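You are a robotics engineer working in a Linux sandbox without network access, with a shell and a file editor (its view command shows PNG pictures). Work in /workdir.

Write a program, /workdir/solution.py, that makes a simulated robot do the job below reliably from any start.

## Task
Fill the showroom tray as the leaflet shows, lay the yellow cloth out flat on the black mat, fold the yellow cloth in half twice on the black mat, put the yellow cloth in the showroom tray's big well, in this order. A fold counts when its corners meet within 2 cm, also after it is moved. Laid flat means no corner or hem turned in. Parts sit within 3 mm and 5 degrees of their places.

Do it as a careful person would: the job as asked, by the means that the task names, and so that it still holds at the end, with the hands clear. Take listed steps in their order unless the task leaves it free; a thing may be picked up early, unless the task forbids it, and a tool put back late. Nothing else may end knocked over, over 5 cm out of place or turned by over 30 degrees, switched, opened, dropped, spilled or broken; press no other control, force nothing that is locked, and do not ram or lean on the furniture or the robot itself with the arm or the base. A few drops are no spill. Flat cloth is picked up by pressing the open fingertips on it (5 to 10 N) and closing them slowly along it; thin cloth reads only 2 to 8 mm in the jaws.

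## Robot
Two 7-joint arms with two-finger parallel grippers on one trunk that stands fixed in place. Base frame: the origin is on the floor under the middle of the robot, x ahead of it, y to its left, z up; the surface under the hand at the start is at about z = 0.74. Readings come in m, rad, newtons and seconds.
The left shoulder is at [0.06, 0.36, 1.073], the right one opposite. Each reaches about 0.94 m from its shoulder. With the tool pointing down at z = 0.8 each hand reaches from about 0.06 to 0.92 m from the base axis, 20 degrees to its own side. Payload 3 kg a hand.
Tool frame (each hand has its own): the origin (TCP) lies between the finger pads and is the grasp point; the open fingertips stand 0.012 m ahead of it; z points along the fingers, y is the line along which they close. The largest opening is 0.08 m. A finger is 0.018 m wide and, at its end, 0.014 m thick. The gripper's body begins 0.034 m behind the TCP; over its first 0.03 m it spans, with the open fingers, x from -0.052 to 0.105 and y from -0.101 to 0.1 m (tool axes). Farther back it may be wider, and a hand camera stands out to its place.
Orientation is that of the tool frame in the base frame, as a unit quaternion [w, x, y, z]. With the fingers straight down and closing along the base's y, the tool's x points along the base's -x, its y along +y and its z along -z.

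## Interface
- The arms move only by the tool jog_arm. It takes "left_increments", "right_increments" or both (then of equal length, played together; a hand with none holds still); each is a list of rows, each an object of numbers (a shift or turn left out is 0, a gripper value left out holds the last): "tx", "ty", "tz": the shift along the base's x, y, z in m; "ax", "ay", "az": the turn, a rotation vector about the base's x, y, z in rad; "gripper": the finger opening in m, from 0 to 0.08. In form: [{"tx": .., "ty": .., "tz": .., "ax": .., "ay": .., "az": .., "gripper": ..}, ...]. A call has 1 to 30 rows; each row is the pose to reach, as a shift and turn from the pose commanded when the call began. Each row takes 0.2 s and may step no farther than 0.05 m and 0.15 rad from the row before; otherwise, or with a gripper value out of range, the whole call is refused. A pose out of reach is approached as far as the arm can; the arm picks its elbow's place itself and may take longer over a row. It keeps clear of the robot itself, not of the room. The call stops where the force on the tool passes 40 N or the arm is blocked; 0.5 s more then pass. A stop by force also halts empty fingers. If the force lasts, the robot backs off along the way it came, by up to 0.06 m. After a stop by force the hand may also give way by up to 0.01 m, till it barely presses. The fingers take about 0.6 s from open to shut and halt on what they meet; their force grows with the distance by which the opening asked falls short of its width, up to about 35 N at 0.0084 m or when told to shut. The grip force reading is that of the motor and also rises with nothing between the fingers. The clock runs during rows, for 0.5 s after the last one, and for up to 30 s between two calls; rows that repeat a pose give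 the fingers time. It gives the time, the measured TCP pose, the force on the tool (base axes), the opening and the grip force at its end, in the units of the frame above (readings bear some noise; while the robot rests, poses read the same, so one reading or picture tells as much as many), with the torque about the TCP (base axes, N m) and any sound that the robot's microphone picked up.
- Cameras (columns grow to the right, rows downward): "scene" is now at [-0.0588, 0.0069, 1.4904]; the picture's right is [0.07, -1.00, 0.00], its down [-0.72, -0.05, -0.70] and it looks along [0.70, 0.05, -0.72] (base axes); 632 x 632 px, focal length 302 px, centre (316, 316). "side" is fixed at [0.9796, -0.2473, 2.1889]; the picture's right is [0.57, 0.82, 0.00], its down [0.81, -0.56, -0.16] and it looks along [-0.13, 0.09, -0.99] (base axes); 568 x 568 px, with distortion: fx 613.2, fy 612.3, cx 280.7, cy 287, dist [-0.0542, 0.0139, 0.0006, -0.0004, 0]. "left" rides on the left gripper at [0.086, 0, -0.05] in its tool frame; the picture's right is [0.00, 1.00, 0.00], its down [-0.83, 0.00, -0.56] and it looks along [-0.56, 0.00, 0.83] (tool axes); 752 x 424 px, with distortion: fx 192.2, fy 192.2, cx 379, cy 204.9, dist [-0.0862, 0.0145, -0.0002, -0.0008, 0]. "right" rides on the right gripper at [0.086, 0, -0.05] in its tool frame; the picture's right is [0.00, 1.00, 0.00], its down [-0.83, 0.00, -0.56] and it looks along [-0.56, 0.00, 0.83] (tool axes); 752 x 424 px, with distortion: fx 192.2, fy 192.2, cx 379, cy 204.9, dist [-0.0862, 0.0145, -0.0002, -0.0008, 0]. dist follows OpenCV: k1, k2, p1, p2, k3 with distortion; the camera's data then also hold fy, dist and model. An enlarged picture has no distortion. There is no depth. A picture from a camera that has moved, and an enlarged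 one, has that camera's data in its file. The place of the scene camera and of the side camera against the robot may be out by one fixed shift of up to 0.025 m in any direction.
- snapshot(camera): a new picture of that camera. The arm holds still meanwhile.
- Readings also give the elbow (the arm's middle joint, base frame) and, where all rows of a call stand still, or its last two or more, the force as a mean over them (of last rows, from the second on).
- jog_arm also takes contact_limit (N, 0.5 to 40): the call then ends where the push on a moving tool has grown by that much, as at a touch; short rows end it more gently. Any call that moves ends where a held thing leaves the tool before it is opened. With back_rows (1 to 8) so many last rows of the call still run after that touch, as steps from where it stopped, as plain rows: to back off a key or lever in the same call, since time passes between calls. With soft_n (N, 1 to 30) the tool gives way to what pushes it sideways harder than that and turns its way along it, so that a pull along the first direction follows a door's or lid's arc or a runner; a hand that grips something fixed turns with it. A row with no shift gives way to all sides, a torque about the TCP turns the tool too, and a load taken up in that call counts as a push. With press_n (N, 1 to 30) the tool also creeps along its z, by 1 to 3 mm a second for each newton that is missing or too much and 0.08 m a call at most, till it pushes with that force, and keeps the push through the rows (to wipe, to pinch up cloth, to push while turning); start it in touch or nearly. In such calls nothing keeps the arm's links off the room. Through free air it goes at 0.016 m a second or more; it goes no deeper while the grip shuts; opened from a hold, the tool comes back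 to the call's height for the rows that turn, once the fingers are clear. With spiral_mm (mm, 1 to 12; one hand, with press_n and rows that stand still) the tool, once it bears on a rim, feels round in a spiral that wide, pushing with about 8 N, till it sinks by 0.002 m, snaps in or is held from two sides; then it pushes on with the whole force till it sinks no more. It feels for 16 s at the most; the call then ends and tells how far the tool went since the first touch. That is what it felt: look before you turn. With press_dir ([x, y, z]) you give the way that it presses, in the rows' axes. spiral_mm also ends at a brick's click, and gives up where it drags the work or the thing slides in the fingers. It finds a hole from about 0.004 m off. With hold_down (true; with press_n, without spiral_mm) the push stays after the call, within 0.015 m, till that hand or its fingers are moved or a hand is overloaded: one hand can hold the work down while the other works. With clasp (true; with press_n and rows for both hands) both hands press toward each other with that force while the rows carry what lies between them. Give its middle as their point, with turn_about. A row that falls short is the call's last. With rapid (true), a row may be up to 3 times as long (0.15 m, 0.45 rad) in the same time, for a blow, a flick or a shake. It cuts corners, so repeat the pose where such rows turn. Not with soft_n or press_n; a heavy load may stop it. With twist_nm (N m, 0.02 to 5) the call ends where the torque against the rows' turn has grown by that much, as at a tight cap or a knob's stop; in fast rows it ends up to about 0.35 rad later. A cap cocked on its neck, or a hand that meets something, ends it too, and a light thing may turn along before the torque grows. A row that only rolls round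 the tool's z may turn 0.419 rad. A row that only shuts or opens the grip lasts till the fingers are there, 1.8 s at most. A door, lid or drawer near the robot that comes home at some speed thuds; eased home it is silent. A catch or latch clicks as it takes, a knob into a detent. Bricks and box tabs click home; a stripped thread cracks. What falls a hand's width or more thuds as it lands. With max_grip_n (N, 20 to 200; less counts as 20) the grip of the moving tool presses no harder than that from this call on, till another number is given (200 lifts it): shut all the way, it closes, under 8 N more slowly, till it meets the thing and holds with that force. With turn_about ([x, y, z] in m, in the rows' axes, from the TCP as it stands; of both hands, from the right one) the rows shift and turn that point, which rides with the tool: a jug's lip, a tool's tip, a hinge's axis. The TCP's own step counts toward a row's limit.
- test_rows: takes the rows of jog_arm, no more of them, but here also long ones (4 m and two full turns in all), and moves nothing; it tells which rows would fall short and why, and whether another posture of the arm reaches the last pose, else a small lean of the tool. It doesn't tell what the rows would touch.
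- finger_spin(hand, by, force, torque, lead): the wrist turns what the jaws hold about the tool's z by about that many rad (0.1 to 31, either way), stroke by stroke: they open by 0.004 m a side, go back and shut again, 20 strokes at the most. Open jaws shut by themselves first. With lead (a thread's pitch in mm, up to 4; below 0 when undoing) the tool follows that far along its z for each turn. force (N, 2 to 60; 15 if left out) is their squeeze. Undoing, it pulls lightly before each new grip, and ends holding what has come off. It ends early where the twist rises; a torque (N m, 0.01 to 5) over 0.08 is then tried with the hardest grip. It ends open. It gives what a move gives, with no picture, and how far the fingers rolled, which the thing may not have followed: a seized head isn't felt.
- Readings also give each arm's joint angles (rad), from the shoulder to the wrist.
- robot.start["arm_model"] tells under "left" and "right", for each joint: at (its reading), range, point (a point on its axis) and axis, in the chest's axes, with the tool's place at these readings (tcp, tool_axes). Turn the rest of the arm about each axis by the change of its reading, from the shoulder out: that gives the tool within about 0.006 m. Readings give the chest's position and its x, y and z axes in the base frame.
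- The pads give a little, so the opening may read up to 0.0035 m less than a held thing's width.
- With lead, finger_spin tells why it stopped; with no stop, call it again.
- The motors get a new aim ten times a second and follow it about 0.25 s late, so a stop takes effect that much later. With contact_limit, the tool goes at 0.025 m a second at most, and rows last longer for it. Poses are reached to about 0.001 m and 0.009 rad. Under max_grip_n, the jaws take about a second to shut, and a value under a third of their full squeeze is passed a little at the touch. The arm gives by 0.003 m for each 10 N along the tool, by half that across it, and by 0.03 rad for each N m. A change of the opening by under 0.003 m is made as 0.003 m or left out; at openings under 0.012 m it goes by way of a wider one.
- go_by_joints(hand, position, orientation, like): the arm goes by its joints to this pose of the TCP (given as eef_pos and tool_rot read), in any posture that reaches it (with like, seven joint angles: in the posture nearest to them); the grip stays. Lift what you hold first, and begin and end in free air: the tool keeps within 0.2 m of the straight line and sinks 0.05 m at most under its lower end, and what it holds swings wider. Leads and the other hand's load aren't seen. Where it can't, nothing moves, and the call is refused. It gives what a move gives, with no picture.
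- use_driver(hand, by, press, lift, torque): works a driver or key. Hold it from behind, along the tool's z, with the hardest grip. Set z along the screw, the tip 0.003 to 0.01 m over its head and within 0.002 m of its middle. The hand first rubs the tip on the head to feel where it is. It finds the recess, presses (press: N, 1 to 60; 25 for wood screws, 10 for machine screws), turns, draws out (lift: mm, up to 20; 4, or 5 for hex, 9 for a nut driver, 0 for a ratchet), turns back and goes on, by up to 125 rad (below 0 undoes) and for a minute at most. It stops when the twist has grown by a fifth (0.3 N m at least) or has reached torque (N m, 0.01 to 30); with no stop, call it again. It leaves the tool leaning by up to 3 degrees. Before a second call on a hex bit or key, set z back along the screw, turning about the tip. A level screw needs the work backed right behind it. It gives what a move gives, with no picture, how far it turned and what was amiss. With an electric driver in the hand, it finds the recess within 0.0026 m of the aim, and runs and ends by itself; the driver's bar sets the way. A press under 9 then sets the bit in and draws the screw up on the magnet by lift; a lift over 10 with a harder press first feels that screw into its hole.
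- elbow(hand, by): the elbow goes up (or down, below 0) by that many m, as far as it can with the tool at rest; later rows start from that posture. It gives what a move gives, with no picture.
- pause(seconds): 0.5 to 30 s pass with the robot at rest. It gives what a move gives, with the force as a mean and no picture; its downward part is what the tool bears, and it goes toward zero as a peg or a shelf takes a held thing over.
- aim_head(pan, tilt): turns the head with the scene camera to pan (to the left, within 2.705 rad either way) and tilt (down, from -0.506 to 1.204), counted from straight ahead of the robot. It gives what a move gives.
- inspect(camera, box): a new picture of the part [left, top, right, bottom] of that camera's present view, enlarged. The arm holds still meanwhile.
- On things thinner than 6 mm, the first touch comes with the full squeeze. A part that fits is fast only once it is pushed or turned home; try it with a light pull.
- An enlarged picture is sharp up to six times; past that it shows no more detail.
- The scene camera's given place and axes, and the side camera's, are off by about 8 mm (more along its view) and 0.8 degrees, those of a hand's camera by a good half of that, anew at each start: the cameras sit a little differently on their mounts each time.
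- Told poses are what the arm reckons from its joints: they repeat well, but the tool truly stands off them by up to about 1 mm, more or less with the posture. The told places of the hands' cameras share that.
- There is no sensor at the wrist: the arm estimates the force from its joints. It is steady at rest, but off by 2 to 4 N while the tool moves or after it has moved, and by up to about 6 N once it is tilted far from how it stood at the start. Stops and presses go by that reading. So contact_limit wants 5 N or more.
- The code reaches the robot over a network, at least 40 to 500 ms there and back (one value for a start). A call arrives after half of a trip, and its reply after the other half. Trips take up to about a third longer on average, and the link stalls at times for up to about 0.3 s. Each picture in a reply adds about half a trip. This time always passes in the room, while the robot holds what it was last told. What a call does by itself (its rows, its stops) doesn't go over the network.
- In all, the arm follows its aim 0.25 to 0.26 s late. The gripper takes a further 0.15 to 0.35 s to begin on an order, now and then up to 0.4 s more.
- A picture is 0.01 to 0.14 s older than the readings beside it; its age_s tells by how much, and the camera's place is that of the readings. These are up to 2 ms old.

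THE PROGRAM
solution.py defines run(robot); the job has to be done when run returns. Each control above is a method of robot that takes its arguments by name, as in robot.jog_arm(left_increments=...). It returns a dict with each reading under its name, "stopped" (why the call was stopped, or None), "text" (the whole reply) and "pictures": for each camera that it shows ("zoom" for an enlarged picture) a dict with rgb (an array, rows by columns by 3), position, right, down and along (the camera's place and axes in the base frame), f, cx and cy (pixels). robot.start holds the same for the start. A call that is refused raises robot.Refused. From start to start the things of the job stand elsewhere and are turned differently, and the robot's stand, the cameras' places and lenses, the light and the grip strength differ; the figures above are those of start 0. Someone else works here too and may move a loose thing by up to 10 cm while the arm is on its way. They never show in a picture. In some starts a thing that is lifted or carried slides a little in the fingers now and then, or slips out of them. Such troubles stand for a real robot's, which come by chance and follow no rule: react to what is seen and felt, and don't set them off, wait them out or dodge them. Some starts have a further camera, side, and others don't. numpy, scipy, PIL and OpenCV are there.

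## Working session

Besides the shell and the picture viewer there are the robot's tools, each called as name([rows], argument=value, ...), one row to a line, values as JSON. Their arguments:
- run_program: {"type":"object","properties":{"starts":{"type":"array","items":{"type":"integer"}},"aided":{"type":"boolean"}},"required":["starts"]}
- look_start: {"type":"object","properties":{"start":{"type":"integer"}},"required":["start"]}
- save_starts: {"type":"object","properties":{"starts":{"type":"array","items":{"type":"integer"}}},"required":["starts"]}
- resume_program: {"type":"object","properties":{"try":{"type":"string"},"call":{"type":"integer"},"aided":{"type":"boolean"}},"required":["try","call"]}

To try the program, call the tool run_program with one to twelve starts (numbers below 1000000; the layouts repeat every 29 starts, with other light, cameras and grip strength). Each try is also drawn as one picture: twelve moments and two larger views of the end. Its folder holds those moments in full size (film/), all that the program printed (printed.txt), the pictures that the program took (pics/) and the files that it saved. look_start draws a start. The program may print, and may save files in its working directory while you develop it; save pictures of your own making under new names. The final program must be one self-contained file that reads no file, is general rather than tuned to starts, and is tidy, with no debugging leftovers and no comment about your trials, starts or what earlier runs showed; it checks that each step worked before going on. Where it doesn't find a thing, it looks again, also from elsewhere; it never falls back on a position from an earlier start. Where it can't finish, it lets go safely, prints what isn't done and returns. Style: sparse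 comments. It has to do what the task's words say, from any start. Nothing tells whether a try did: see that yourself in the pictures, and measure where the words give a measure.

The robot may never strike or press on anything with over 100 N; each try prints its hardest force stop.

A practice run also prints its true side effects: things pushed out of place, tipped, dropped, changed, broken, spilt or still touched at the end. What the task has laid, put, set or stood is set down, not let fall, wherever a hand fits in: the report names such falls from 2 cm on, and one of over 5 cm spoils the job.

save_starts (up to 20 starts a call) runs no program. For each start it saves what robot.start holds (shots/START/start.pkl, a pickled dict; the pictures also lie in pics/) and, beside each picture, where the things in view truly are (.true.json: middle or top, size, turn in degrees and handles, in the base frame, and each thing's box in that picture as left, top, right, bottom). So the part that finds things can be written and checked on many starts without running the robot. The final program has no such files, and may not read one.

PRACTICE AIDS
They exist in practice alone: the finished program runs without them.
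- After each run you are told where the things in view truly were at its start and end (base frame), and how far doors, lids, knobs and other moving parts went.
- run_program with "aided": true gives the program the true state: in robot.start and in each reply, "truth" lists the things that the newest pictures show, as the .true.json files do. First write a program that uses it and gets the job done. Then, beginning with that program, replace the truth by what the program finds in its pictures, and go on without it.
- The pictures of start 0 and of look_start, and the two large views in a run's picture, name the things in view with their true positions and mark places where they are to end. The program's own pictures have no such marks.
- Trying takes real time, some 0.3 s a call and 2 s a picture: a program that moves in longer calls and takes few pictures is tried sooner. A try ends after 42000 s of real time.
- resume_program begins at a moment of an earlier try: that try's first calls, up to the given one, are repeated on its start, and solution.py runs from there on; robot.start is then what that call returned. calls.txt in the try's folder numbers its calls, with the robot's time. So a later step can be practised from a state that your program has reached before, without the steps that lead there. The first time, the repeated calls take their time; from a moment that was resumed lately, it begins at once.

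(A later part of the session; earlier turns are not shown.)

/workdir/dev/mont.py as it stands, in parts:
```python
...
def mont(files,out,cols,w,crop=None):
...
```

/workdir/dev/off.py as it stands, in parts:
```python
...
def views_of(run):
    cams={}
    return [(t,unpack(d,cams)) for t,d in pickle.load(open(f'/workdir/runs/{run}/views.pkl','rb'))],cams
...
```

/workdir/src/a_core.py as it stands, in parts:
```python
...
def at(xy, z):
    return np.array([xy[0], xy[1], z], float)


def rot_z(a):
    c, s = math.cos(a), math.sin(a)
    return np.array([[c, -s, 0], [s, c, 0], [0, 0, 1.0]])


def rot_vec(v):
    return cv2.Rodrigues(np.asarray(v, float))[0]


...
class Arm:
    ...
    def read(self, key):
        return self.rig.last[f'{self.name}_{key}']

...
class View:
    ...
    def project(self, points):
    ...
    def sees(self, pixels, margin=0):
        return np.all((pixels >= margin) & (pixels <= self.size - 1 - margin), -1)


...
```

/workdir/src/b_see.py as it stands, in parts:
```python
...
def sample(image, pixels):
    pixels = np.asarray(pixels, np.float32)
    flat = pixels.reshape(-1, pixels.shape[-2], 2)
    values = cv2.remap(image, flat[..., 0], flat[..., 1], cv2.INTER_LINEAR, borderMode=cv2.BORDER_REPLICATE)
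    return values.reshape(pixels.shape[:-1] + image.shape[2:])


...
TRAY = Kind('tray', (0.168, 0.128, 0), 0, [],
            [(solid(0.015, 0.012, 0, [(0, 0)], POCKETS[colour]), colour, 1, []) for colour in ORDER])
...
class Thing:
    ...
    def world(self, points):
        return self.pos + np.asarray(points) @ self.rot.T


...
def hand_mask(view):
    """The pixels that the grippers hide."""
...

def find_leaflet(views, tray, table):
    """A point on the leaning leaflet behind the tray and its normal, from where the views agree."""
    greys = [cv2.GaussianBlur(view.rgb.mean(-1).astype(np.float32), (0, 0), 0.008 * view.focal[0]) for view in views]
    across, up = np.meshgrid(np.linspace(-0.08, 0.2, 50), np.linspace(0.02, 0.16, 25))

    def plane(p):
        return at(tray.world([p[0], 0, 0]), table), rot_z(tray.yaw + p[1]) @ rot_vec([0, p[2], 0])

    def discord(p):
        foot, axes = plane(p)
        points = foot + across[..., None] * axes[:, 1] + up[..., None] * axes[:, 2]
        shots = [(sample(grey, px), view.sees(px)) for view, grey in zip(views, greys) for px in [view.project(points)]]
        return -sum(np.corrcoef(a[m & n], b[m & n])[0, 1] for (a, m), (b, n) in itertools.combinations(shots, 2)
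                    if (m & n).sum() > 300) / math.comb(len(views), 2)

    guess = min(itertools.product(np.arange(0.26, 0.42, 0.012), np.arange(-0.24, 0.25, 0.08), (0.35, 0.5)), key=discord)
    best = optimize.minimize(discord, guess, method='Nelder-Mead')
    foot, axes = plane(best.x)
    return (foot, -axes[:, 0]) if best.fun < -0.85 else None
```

run_program(starts=[20], aided=true)

```text
start 20: the program ran to its end; ended at 1245 s after 828 calls; force stops 0; side effects: none; picture: runs/016_start20/film.png
truly, at the start (base frame, m): small cleaner bottle middle [0.598, 0.01, 0.78], turned -155.0 degrees; round watch charger middle [0.768, 0.085, 0.746], turned -138.0 degrees; green watch head middle [0.703, -0.141, 0.745], turned -83.0 degrees; green strap pack middle [0.654, 0.029, 0.772], turned -132.0 degrees; round watch charger middle [0.858, -0.157, 0.746], turned -86.0 degrees; purple watch head middle [0.834, -0.031, 0.745], turned 91.0 degrees; purple strap pack middle [0.711, 0.017, 0.772], turned -56.0 degrees; round watch charger middle [0.768, -0.138, 0.746], turned -101.0 degrees; orange watch head middle [0.544, -0.14, 0.745], turned 128.0 degrees; orange strap pack middle [0.638, -0.068, 0.772], turned -26.0 degrees; round watch charger middle [0.718, -0.067, 0.746], turned 160.0 degrees; red watch head middle [0.635, -0.155, 0.745], turned -91.0 degrees; red strap pack middle [0.551, -0.065, 0.772], turned 56.0 degrees; yellow cloth middle [0.68, 0.281, 0.759], its own corners [[0.649, 0.38, 0.743], [0.652, 0.3, 0.745], [0.694, 0.147, 0.743], [0.603, 0.269, 0.747]], 27% lying open; black mat top [0.73, 0.29, 0.742], turned -90.0 degrees; showroom tray's big well top [0.638, -0.285, 0.748], turned -90.0 degrees
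truly, at the end (base frame, m): small cleaner bottle middle [0.582, -0.285, 0.788], turned -156.0 degrees; round watch charger middle [0.768, 0.085, 0.746], turned -138.0 degrees; green watch head middle [0.703, -0.141, 0.745], turned -83.0 degrees; green strap pack middle [0.583, -0.341, 0.78], turned -120.0 degrees; round watch charger middle [0.858, -0.157, 0.746], turned -86.0 degrees; purple watch head middle [0.834, -0.031, 0.745], turned 91.0 degrees; purple strap pack middle [0.634, -0.309, 0.78], turned -60.0 degrees; round watch charger middle [0.848, -0.225, 0.754], turned -56.0 degrees; orange watch head middle [0.544, -0.14, 0.745], turned 128.0 degrees; orange strap pack middle [0.638, -0.068, 0.772], turned -26.0 degrees; round watch charger middle [0.718, -0.067, 0.746], turned 160.0 degrees; red watch head middle [0.635, -0.155, 0.745], turned -91.0 degrees; red strap pack middle [0.603, -0.016, 0.772], turned 60.0 degrees; yellow cloth middle [0.68, 0.281, 0.759], its own corners [[0.649, 0.38, 0.743], [0.652, 0.3, 0.745], [0.694, 0.147, 0.743], [0.603, 0.269, 0.747]], 27% lying open; black mat top [0.73, 0.29, 0.742], turned -90.0 degrees; showroom tray's big well top [0.638, -0.285, 0.748], turned -90.0 degrees
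down: [2.5 0.  1.2 0.7] err [ 0.   0.1 -1.1] yaw 1 tilt 1/0 s0.86 true-goal [-1.9  1.6  1.1] 60.0
1151 MOVE right red strap pack [ 0.602  -0.0159  0.7709] turn 1 pitch 0.0 -> [ 0.6039 -0.0176  0.7909 -3.6652] q [ 0.6  0.6 -0.   1.9  0.   0.7  1.1]
1163   hand: shift [-2.6 -0.1  2.5] err [ 2.  -1.6 -3.3] yaw -0 tilt 2/0 s0.83 w 0.0374
1167   lowered red strap pack [0.0005 0.0002 0.    ] [-0.6, -2.5, 0.7]
1170   down: [2.  0.  1.2 0.6] err [-0.1  0.2 -1.1] yaw 1 tilt 1/0 s0.85 true-goal [-0.9  1.6  1.1] 60.0
1170 MOVE right red strap pack [ 0.6029 -0.0158  0.7709] turn 1 pitch 0.0 -> [ 0.6039 -0.0176  0.7909 -3.6652] q [ 0.6  0.6 -0.   1.9  0.   0.7  1.1]
1182   hand: shift [-2.6  0.1  1.9] err [ 2.1 -1.1 -3.2] yaw -1 tilt 2/0 s0.83 w 0.0374
1186   lowered red strap pack [ 0.     -0.0004  0.0004] [0.1, -0.3, -0.4]
1189   down: [1.2 0.  1.1 0.3] err [-0.1  0.1 -1.1] yaw 0 tilt 1/0 s0.86 true-goal [-0.9  0.6  1.1] 60.0
1189 MOVE right red strap pack [ 0.6029 -0.0169  0.7709] turn 1 pitch 0.0 -> [ 0.6039 -0.0176  0.7909 -3.6652] q [ 0.6  0.6 -0.1  1.9  0.   0.7  1.1]
1201   hand: shift [-2.6 -0.   2.1] err [ 1.3 -1.2 -3.2] yaw 0 tilt 2/0 s0.83 w 0.0374
1205   lowered red strap pack [-0.0003  0.0008  0.    ] [0.7, 0.7, 1.2]
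1207   down: [1.3 0.  1.2 0. ] err [-0.7 -0.5 -1.1] yaw -0 tilt 1/0 s0.85 true-goal [0.1 1.6 1.1] 60.0
1207 MOVE right red strap pack [ 0.6033 -0.0165  0.7709] turn 1 pitch 0.0 -> [ 0.6039 -0.0176  0.7909 -3.6652] q [ 0.6  0.6 -0.1  1.9  0.   0.7  1.1]
1219   hand: shift [-2.6  0.3  2. ] err [ 1.3 -2.  -2.9] yaw -0 tilt 2/0 s0.83 w 0.0374
1223   lowered red strap pack [ 0.0007 -0.0006  0.0003] [0.6, -0.4, 0.3]
1226   down: [1.3 0.  1.3 0.3] err [-0.4 -0.2 -1.1] yaw 0 tilt 1/0 s0.85 true-goal [-0.9  0.6  1.1] 60.0
1226 MOVE right red strap pack [ 0.6026 -0.0172  0.7709] turn 1 pitch 0.0 -> [ 0.6039 -0.0176  0.7909 -3.6652] q [ 0.6  0.6 -0.1  1.9  0.   0.7  1.1]
1238   hand: shift [-2.5 -0.1  1.9] err [ 1.8 -1.9 -2.8] yaw -0 tilt 1/1 s0.83 w 0.0374
1242   lowered red strap pack [ 0.0003 -0.0001 -0.0002] [-0.3, -1.2, -0.2]
1244   down: [2.1 0.  1.3 0.3] err [-0.6 -0.2 -1.1] yaw 0 tilt 1/0 s0.85 true-goal [-0.9  1.6  1.1] 60.0
Traceback (most recent call last):
  File "solution.py", line 1311, in guarded
    job(robot)
    ~~~^^^^^^^
  File "solution.py", line 1322, in job
    Filler(room).fill()
    ~~~~~~~~~~~~~~~~~^^
  File "solution.py", line 1229, in fill
    raise Trouble('the tray is not filled')
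<run_path>.Trouble: the tray is not filled
```

```bash
cd /workdir; head -60 runs/016_start20/printed.txt | cut -c1-230
```

```text
tray [ 0.6382 -0.2851  0.7469] 0.0008238028804418375 0.98219895 [ 1.9302  5.0198 -1.9769 -1.346   9.7585 -1.6189] 20.6
leaflet (array([ 0.8932, -0.2849,  0.7469]), array([-0.92  , -0.0008,  0.39  ])) 29.8
missing [] 47.2
mounts [ 2.1441  0.99    6.814  11.4529 -7.6262  6.4639] [  9.6634   2.3052 -13.4176 -22.1701   3.8799  -0.4824] 65.2
65 MOVE right charger [ 0.7681 -0.1381  0.7454] turn 21 pitch 0.5 -> [ 0.845  -0.225   0.7652  0.0008] q [-0.1  0.1  0.1  2.2 -0.   0.8 -1.9]
77   hand: shift [0.1 0.2 0.7] err [ 0.7  0.2 -1.5] yaw 0 tilt 2/0 s0.60 w 0.0325
80   lowered charger [-0.0004 -0.0002  0.0002] [-0.3, -2.1, 0.4]
82   down: [0.2 0.  0.2 0. ] err [ 0.3  0.  -1.6] yaw 0 tilt 0/0 s0.80 true-goal [-0.1 -0.   1.6] -56.0
82 MOVE right purple strap pack [0.7107 0.0166 0.7709] turn 0 pitch 0.0 -> [ 0.6332 -0.3101  0.7989 -4.1888] q [-0.1  0.9  0.3  1.4 -0.8  0.4 -2.4]
104   hand: shift [-1.8 -0.3  1.3] err [ 0.8 -1.1 -2.3] yaw 180 tilt 0/1 s0.80 w 0.0216
107   lowered purple strap pack [ 0.0008 -0.0003  0.0006] [-1.6, -0.5, -2.2]
110   down: [1.6 0.  1.2 0. ] err [-0.6  0.4 -1.1] yaw -180 tilt 1/0 s0.86 true-goal [0.8 1.1 1.1] -60.0
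110 MOVE right green strap pack [0.654  0.0284 0.7709] turn 2 pitch 0.0 -> [ 0.5832 -0.3402  0.7989 -2.0944] q [ 0.3  0.4 -0.2  2.1  0.2  0.6  1. ]
129   hand: shift [-3.  -0.8  1.5] err [ 0.1  1.4 -3. ] yaw -179 tilt 3/1 s0.77 w 0.0216
135   lowered green strap pack [-0.0006 -0.0001  0.0002] [-0.9, -0.2, 0.0]
138   down: [1.7 0.  0.1 0.2] err [-0.7 -0.6 -1.1] yaw -180 tilt 0/0 s0.69 true-goal [-0.2 -0.8  1.1] -120.0
138 MOVE right bottle [0.5978 0.0098 0.7789] turn 19 pitch 0.0 -> [ 0.5832 -0.2852  0.8199 -1.309 ] q [-0.1  0.3  0.2  2.3 -0.   0.5 -1. ]
155   hand: shift [ 0.7 -0.  -0.1] err [ 0.9 -0.1 -1.3] yaw 0 tilt 0/0 s0.72 w 0.0187
158   lowered bottle [-0.0002 -0.0005 -0.0004] [-0.8, -0.6, -1.3]
161   down: [0.9 0.  0.3 0. ] err [ 0.3 -0.3 -1.1] yaw 0 tilt 0/0 s0.62 true-goal [-1.2  0.2  1.1] -156.0
161 MOVE right red strap pack [ 0.5508 -0.0658  0.7709] turn 1 pitch 0.0 -> [ 0.6039 -0.0176  0.7909 -3.6652] q [-0.2  0.3  0.3  2.3 -0.2  0.5 -1.6]
179   hand: shift [-2.2  0.2  2.1] err [ 1.4 -1.4 -3.8] yaw 0 tilt 2/0 s0.83 w 0.0374
183   lowered red strap pack [ 0.0002 -0.0003  0.0003] [0.9, -1.4, -1.1]
186   down: [1.3 0.  1.2 0.2] err [-0.4 -0.3 -1.1] yaw 0 tilt 1/0 s0.85 true-goal [-0.9  0.6  1.1] 60.0
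186 MOVE right red strap pack [ 0.6026 -0.0173  0.7709] turn 1 pitch 0.0 -> [ 0.6039 -0.0176  0.7909 -3.6652] q [ 0.6  0.6 -0.   1.9 -0.   0.7  1.1]
197   hand: shift [-2.6 -0.   2.1] err [ 2.4 -1.7 -3.6] yaw -0 tilt 1/1 s0.83 w 0.0374
201   lowered red strap pack [-0.0007 -0.     -0.0003] [-0.8, 0.3, -0.2]
204   down: [2.4 0.  1.1 0.6] err [-0.3  0.3 -1.1] yaw 1 tilt 1/0 s0.86 true-goal [-1.9  0.6  1.1] 60.0
204 MOVE right red strap pack [ 0.6017 -0.0167  0.7709] turn 1 pitch 0.0 -> [ 0.6039 -0.0176  0.7909 -3.6652] q [ 0.6  0.6 -0.   1.9  0.   0.7  1.1]
216   hand: shift [-1.3 -0.7  2.1] err [ 1.9 -0.6 -3.5] yaw 0 tilt 2/0 s0.82 w 0.0374
219   lowered red strap pack [ 0.0009  0.0001 -0.0001] [0.4, -1.7, -1.0]
222   down: [1.6 0.  1.1 0.3] err [-0.7 -0.5 -1.1] yaw 0 tilt 1/0 s0.86 true-goal [-0.9  0.6  1.1] 60.0
222 MOVE right red strap pack [ 0.6023 -0.0175  0.7709] turn 1 pitch 0.0 -> [ 0.6039 -0.0176  0.7909 -3.6652] q [ 0.6  0.6 -0.   1.9  0.   0.7  1.1]
234   hand: shift [-1.6 -0.9  1.7] err [ 1.6 -0.7 -3. ] yaw -0 tilt 1/0 s0.70 w 0.0374
238   lowered red strap pack [-0.     -0.0002  0.0009] [-0.6, -0.8, 0.3]
240   down: [1.8 0.  1.3 0.6] err [-0.9 -0.3 -1.1] yaw 1 tilt 1/0 s0.84 true-goal [-0.9  0.6  1.1] 60.0
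240 MOVE right red strap pack [ 0.6021 -0.0173  0.7709] turn 1 pitch 0.0 -> [ 0.6039 -0.0176  0.7909 -3.6652] q [ 0.6  0.6 -0.   1.9  0.   0.7  1.1]
252   hand: shift [-2.  -0.4  2.3] err [ 2.3 -1.7 -3.6] yaw 0 tilt 1/0 s0.82 w 0.0374
256   lowered red strap pack [ 0.0008 -0.0001 -0.0001] [0.1, 0.2, -0.5]
259   down: [1.3 0.  1.  0.1] err [-0.2  0.1 -1.1] yaw -0 tilt 1/0 s0.85 true-goal [-0.9  0.6  1.1] 60.0
259 MOVE right red strap pack [ 0.6028 -0.0169  0.7709] turn 1 pitch 0.0 -> [ 0.6039 -0.0176  0.7909 -3.6652] q [ 0.6  0.6 -0.   1.9  0.   0.7  1.1]
271   hand: shift [-2.5 -0.6  1.8] err [ 1.8 -0.7 -2.7] yaw -1 tilt 1/0 s0.83 w 0.0372
274   lowered red strap pack [-0.0002 -0.0001 -0.0004] [-1.2, -1.1, -1.2]
277   down: [2.7 0.  1.3 0.6] err [-0.6 -0.5 -1.1] yaw 1 tilt 1/0 s0.86 true-goal [-1.9  1.6  1.1] 60.0
277 MOVE right red strap pack [ 0.6014 -0.0165  0.7709] turn 1 pitch 0.0 -> [ 0.6039 -0.0176  0.7909 -3.6652] q [ 0.6  0.6 -0.   1.9  0.   0.7  1.1]
290   hand: shift [-2.6 -0.6  1.9] err [ 1.9 -1.1 -3.3] yaw 0 tilt 2/0 s0.83 w 0.0374
294   lowered red strap pack [ 0.0002  0.0002 -0.0001] [-0.2, -1.2, -1.6]
296   down: [1.4 0.  1.2 0.3] err [-0.1 -0.6 -1.1] yaw 0 tilt 1/0 s0.85 true-goal [-0.9  1.6  1.1] 60.0
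296 MOVE right red strap pack [ 0.6029 -0.0166  0.7709] turn 1 pitch 0.0 -> [ 0.6039 -0.0176  0.7909 -3.6652] q [ 0.6  0.6 -0.   1.9 -0.   0.7  1.1]
308   hand: shift [-2.3 -0.5  1.6] err [ 1.6 -1.  -3.1] yaw -0 tilt 1/1 s0.83 w 0.0374
312   lowered red strap pack [ 0.0007  0.0003 -0.0005] [-0.4, -1.3, -0.7]
315   down: [1.6 0.  1.2 0.4] err [-0.4  0.4 -1.1] yaw 0 tilt 1/0 s0.86 true-goal [-0.9  0.6  1.1] 60.0
315 MOVE right red strap pack [ 0.6026 -0.0166  0.7709] turn 1 pitch 0.0 -> [ 0.6039 -0.0176  0.7909 -3.6652] q [ 0.6  0.6 -0.   1.9  0.   0.7  1.1]
327   hand: shift [-2.3  0.1  2. ] err [ 2.  -1.7 -3.7] yaw -0 tilt 1/1 s0.83 w 0.0374
331   lowered red strap pack [ 0.0005 -0.0006 -0.0006] [0.8, -1.1, 0.1]
334   down: [1.3 0.  1.  0.7] err [-0.1  0.3 -1.1] yaw -0 tilt 1/0 s0.86 true-goal [-0.9  0.6  1.1] 61.0
334 MOVE right red strap pack [ 0.6029 -0.0167  0.7709] turn 1 pitch 0.0 -> [ 0.6039 -0.0176  0.7909 -3.6652] q [ 0.6  0.6 -0.   1.9  0.   0.7  1.1]
346   hand: shift [-3.6  0.1  2. ] err [ 2.2 -1.6 -3.2] yaw -0 tilt 1/1 s0.83 w 0.0374
350   lowered red strap pack [ 0.     -0.0001  0.    ] [0.7, -0.4, -1.4]
353   down: [2.3 0.  1.2 0.4] err [-0.2 -0.6 -1.1] yaw 0 tilt 1/0 s0.85 true-goal [-1.9  1.6  1.1] 60.0
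```

```bash
cd /workdir && cat > dev/t12.py <<'E'
exec(open('/workdir/dev/off.py').read())
V,cams=views_of(sys.argv[1])
print([t for t,v in V[:22]])
L=[v for t,v in V if t.startswith('find_leaflet')]
mont([v.rgb[...,::-1] for v in L],'tmp/m1.png',2,600)
E
python3 dev/t12.py 016_start20
```

```text
['find_tray/job@5', 'find_tray/job@7', 'find_tray/job@9', 'find_tray/job@13', 'find_tray/job@21', 'find_leaflet/job@23', 'find_leaflet/job@25', 'find_leaflet/job@27', 'find_leaflet/job@30', 'look_down/survey@33', 'look_down/survey@42', 'look_down/survey@44', 'look_down/survey@46', 'look_down/survey@47', 'calibrate/job@52', 'calibrate/job@56', 'calibrate/job@56', 'calibrate/job@60', 'calibrate/job@61', 'take/move@68', 'close_view/take@68', 'close_view/lower@77']
```

View /workdir/tmp/m1.png

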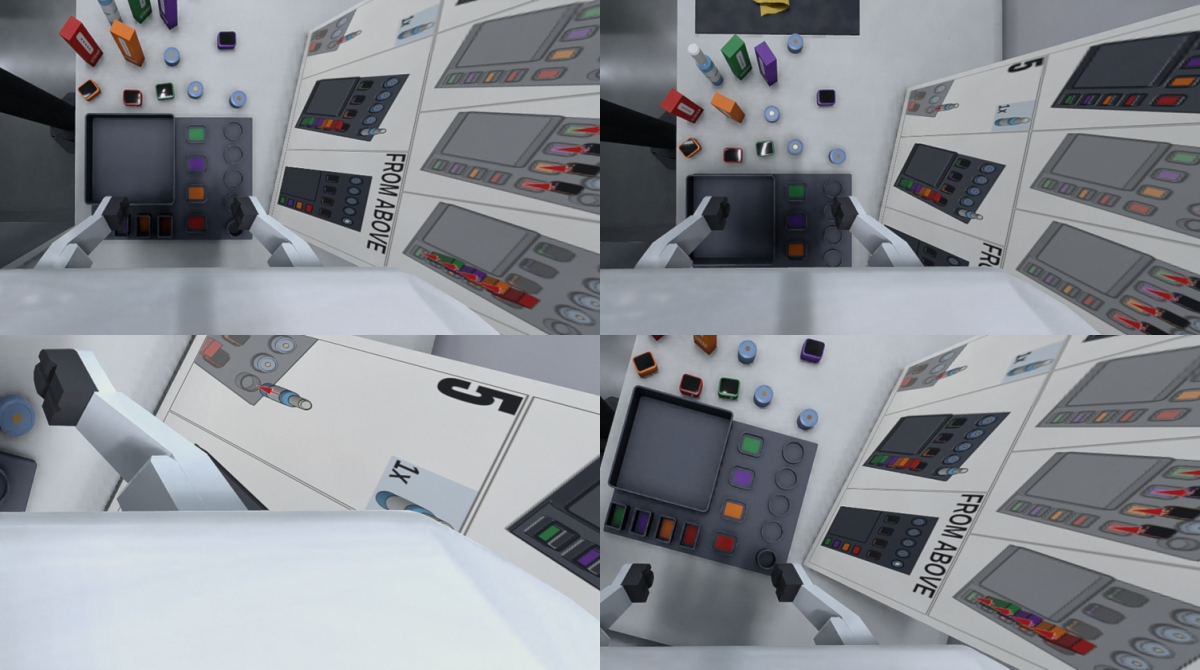

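```bash
cd /workdir && python3 - <<'E'
p='src/b_see.py'; s=open(p).read()
i=s.index('def find_leaflet')
s=s[:i]+'''def find_leaflet(views, tray, table):
    """A point on the leaning leaflet behind the tray and its normal, from where two views agree."""
    greys = [cv2.GaussianBlur(view.rgb.mean(-1).astype(np.float32), (0, 0), 0.008 * view.focal[0]) for view in views]
    across, up = np.meshgrid(np.linspace(-0.1, 0.16, 50), np.linspace(0.02, 0.2, 30))

    def plane(p):
        return at(tray.world([p[0], 0, 0]), table), rot_z(tray.yaw + p[1]) @ rot_vec([0, p[2], 0])

    def discord(p):
        foot, axes = plane(p)
        pixels = [view.project(foot + across[..., None] * axes[:, 1] + up[..., None] * axes[:, 2]) for view in views]
        shown = np.all([view.sees(px) & (sample(hand_mask(view), px) == 0) for view, px in zip(views, pixels)], axis=0)
        if shown.sum() < 400:
            return 0.0
        return -np.corrcoef([sample(grey, px)[shown] for grey, px in zip(greys, pixels)])[0, 1]

    guess = min(itertools.product(np.arange(0.26, 0.42, 0.01), np.arange(-0.24, 0.25, 0.06), (0.35, 0.5)), key=discord)
    best = optimize.minimize(discord, guess, method='Nelder-Mead')
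    foot, axes = plane(best.x)
    note('leaflet', best.x, best.fun)
    return (foot, -axes[:, 0]) if best.fun < -0.8 else None
'''
open(p,'w').write(s)
E
cat >> dev/t12.py <<'E'
def note(*a): print(*a)
tray=Thing(TRAY,None,[0.6382,-0.2851,0.748])
for t,v in V: 
    v.camera.mount=v.saved[0]; 
for v in L: v.camera.mount=v.saved[0]
L.append(V[0][1])
for a,b in itertools.combinations(range(5),2): print(a,b,end=' '); find_leaflet([L[a],L[b]],tray,0.74)
P=[v for t,v in V if t.startswith('close_view')][:12]
mont([v.rgb[...,::-1] for v in P],'tmp/m1.png',3,450)
E
python3 dev/t12.py 016_start20
```

```text
['find_tray/job@5', 'find_tray/job@7', 'find_tray/job@9', 'find_tray/job@13', 'find_tray/job@21', 'find_leaflet/job@23', 'find_leaflet/job@25', 'find_leaflet/job@27', 'find_leaflet/job@30', 'look_down/survey@33', 'look_down/survey@42', 'look_down/survey@44', 'look_down/survey@46', 'look_down/survey@47', 'calibrate/job@52', 'calibrate/job@56', 'calibrate/job@56', 'calibrate/job@60', 'calibrate/job@61', 'take/move@68', 'close_view/take@68', 'close_view/lower@77']
0 1 leaflet [ 0.3094 -0.2054  0.5242] -0.9982320292022607
0 2 leaflet [ 0.26 -0.24  0.35] 0.0
0 3 leaflet [ 0.3084 -0.2265  0.5479] -0.9959848022587037
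0 4 leaflet [ 0.3273 -0.2542  0.3994] -0.9958148968292232
1 2 leaflet [ 0.26 -0.24  0.35] 0.0
1 3 leaflet [ 0.3113 -0.2209  0.5161] -0.9943116780049267
1 4 leaflet [ 0.26 -0.24  0.35] 0.0
2 3 leaflet [ 0.26 -0.24  0.35] 0.0
2 4 leaflet [ 0.26 -0.24  0.35] 0.0
3 4 leaflet [ 0.3139 -0.1973  0.4532] -0.9960257939377117
```

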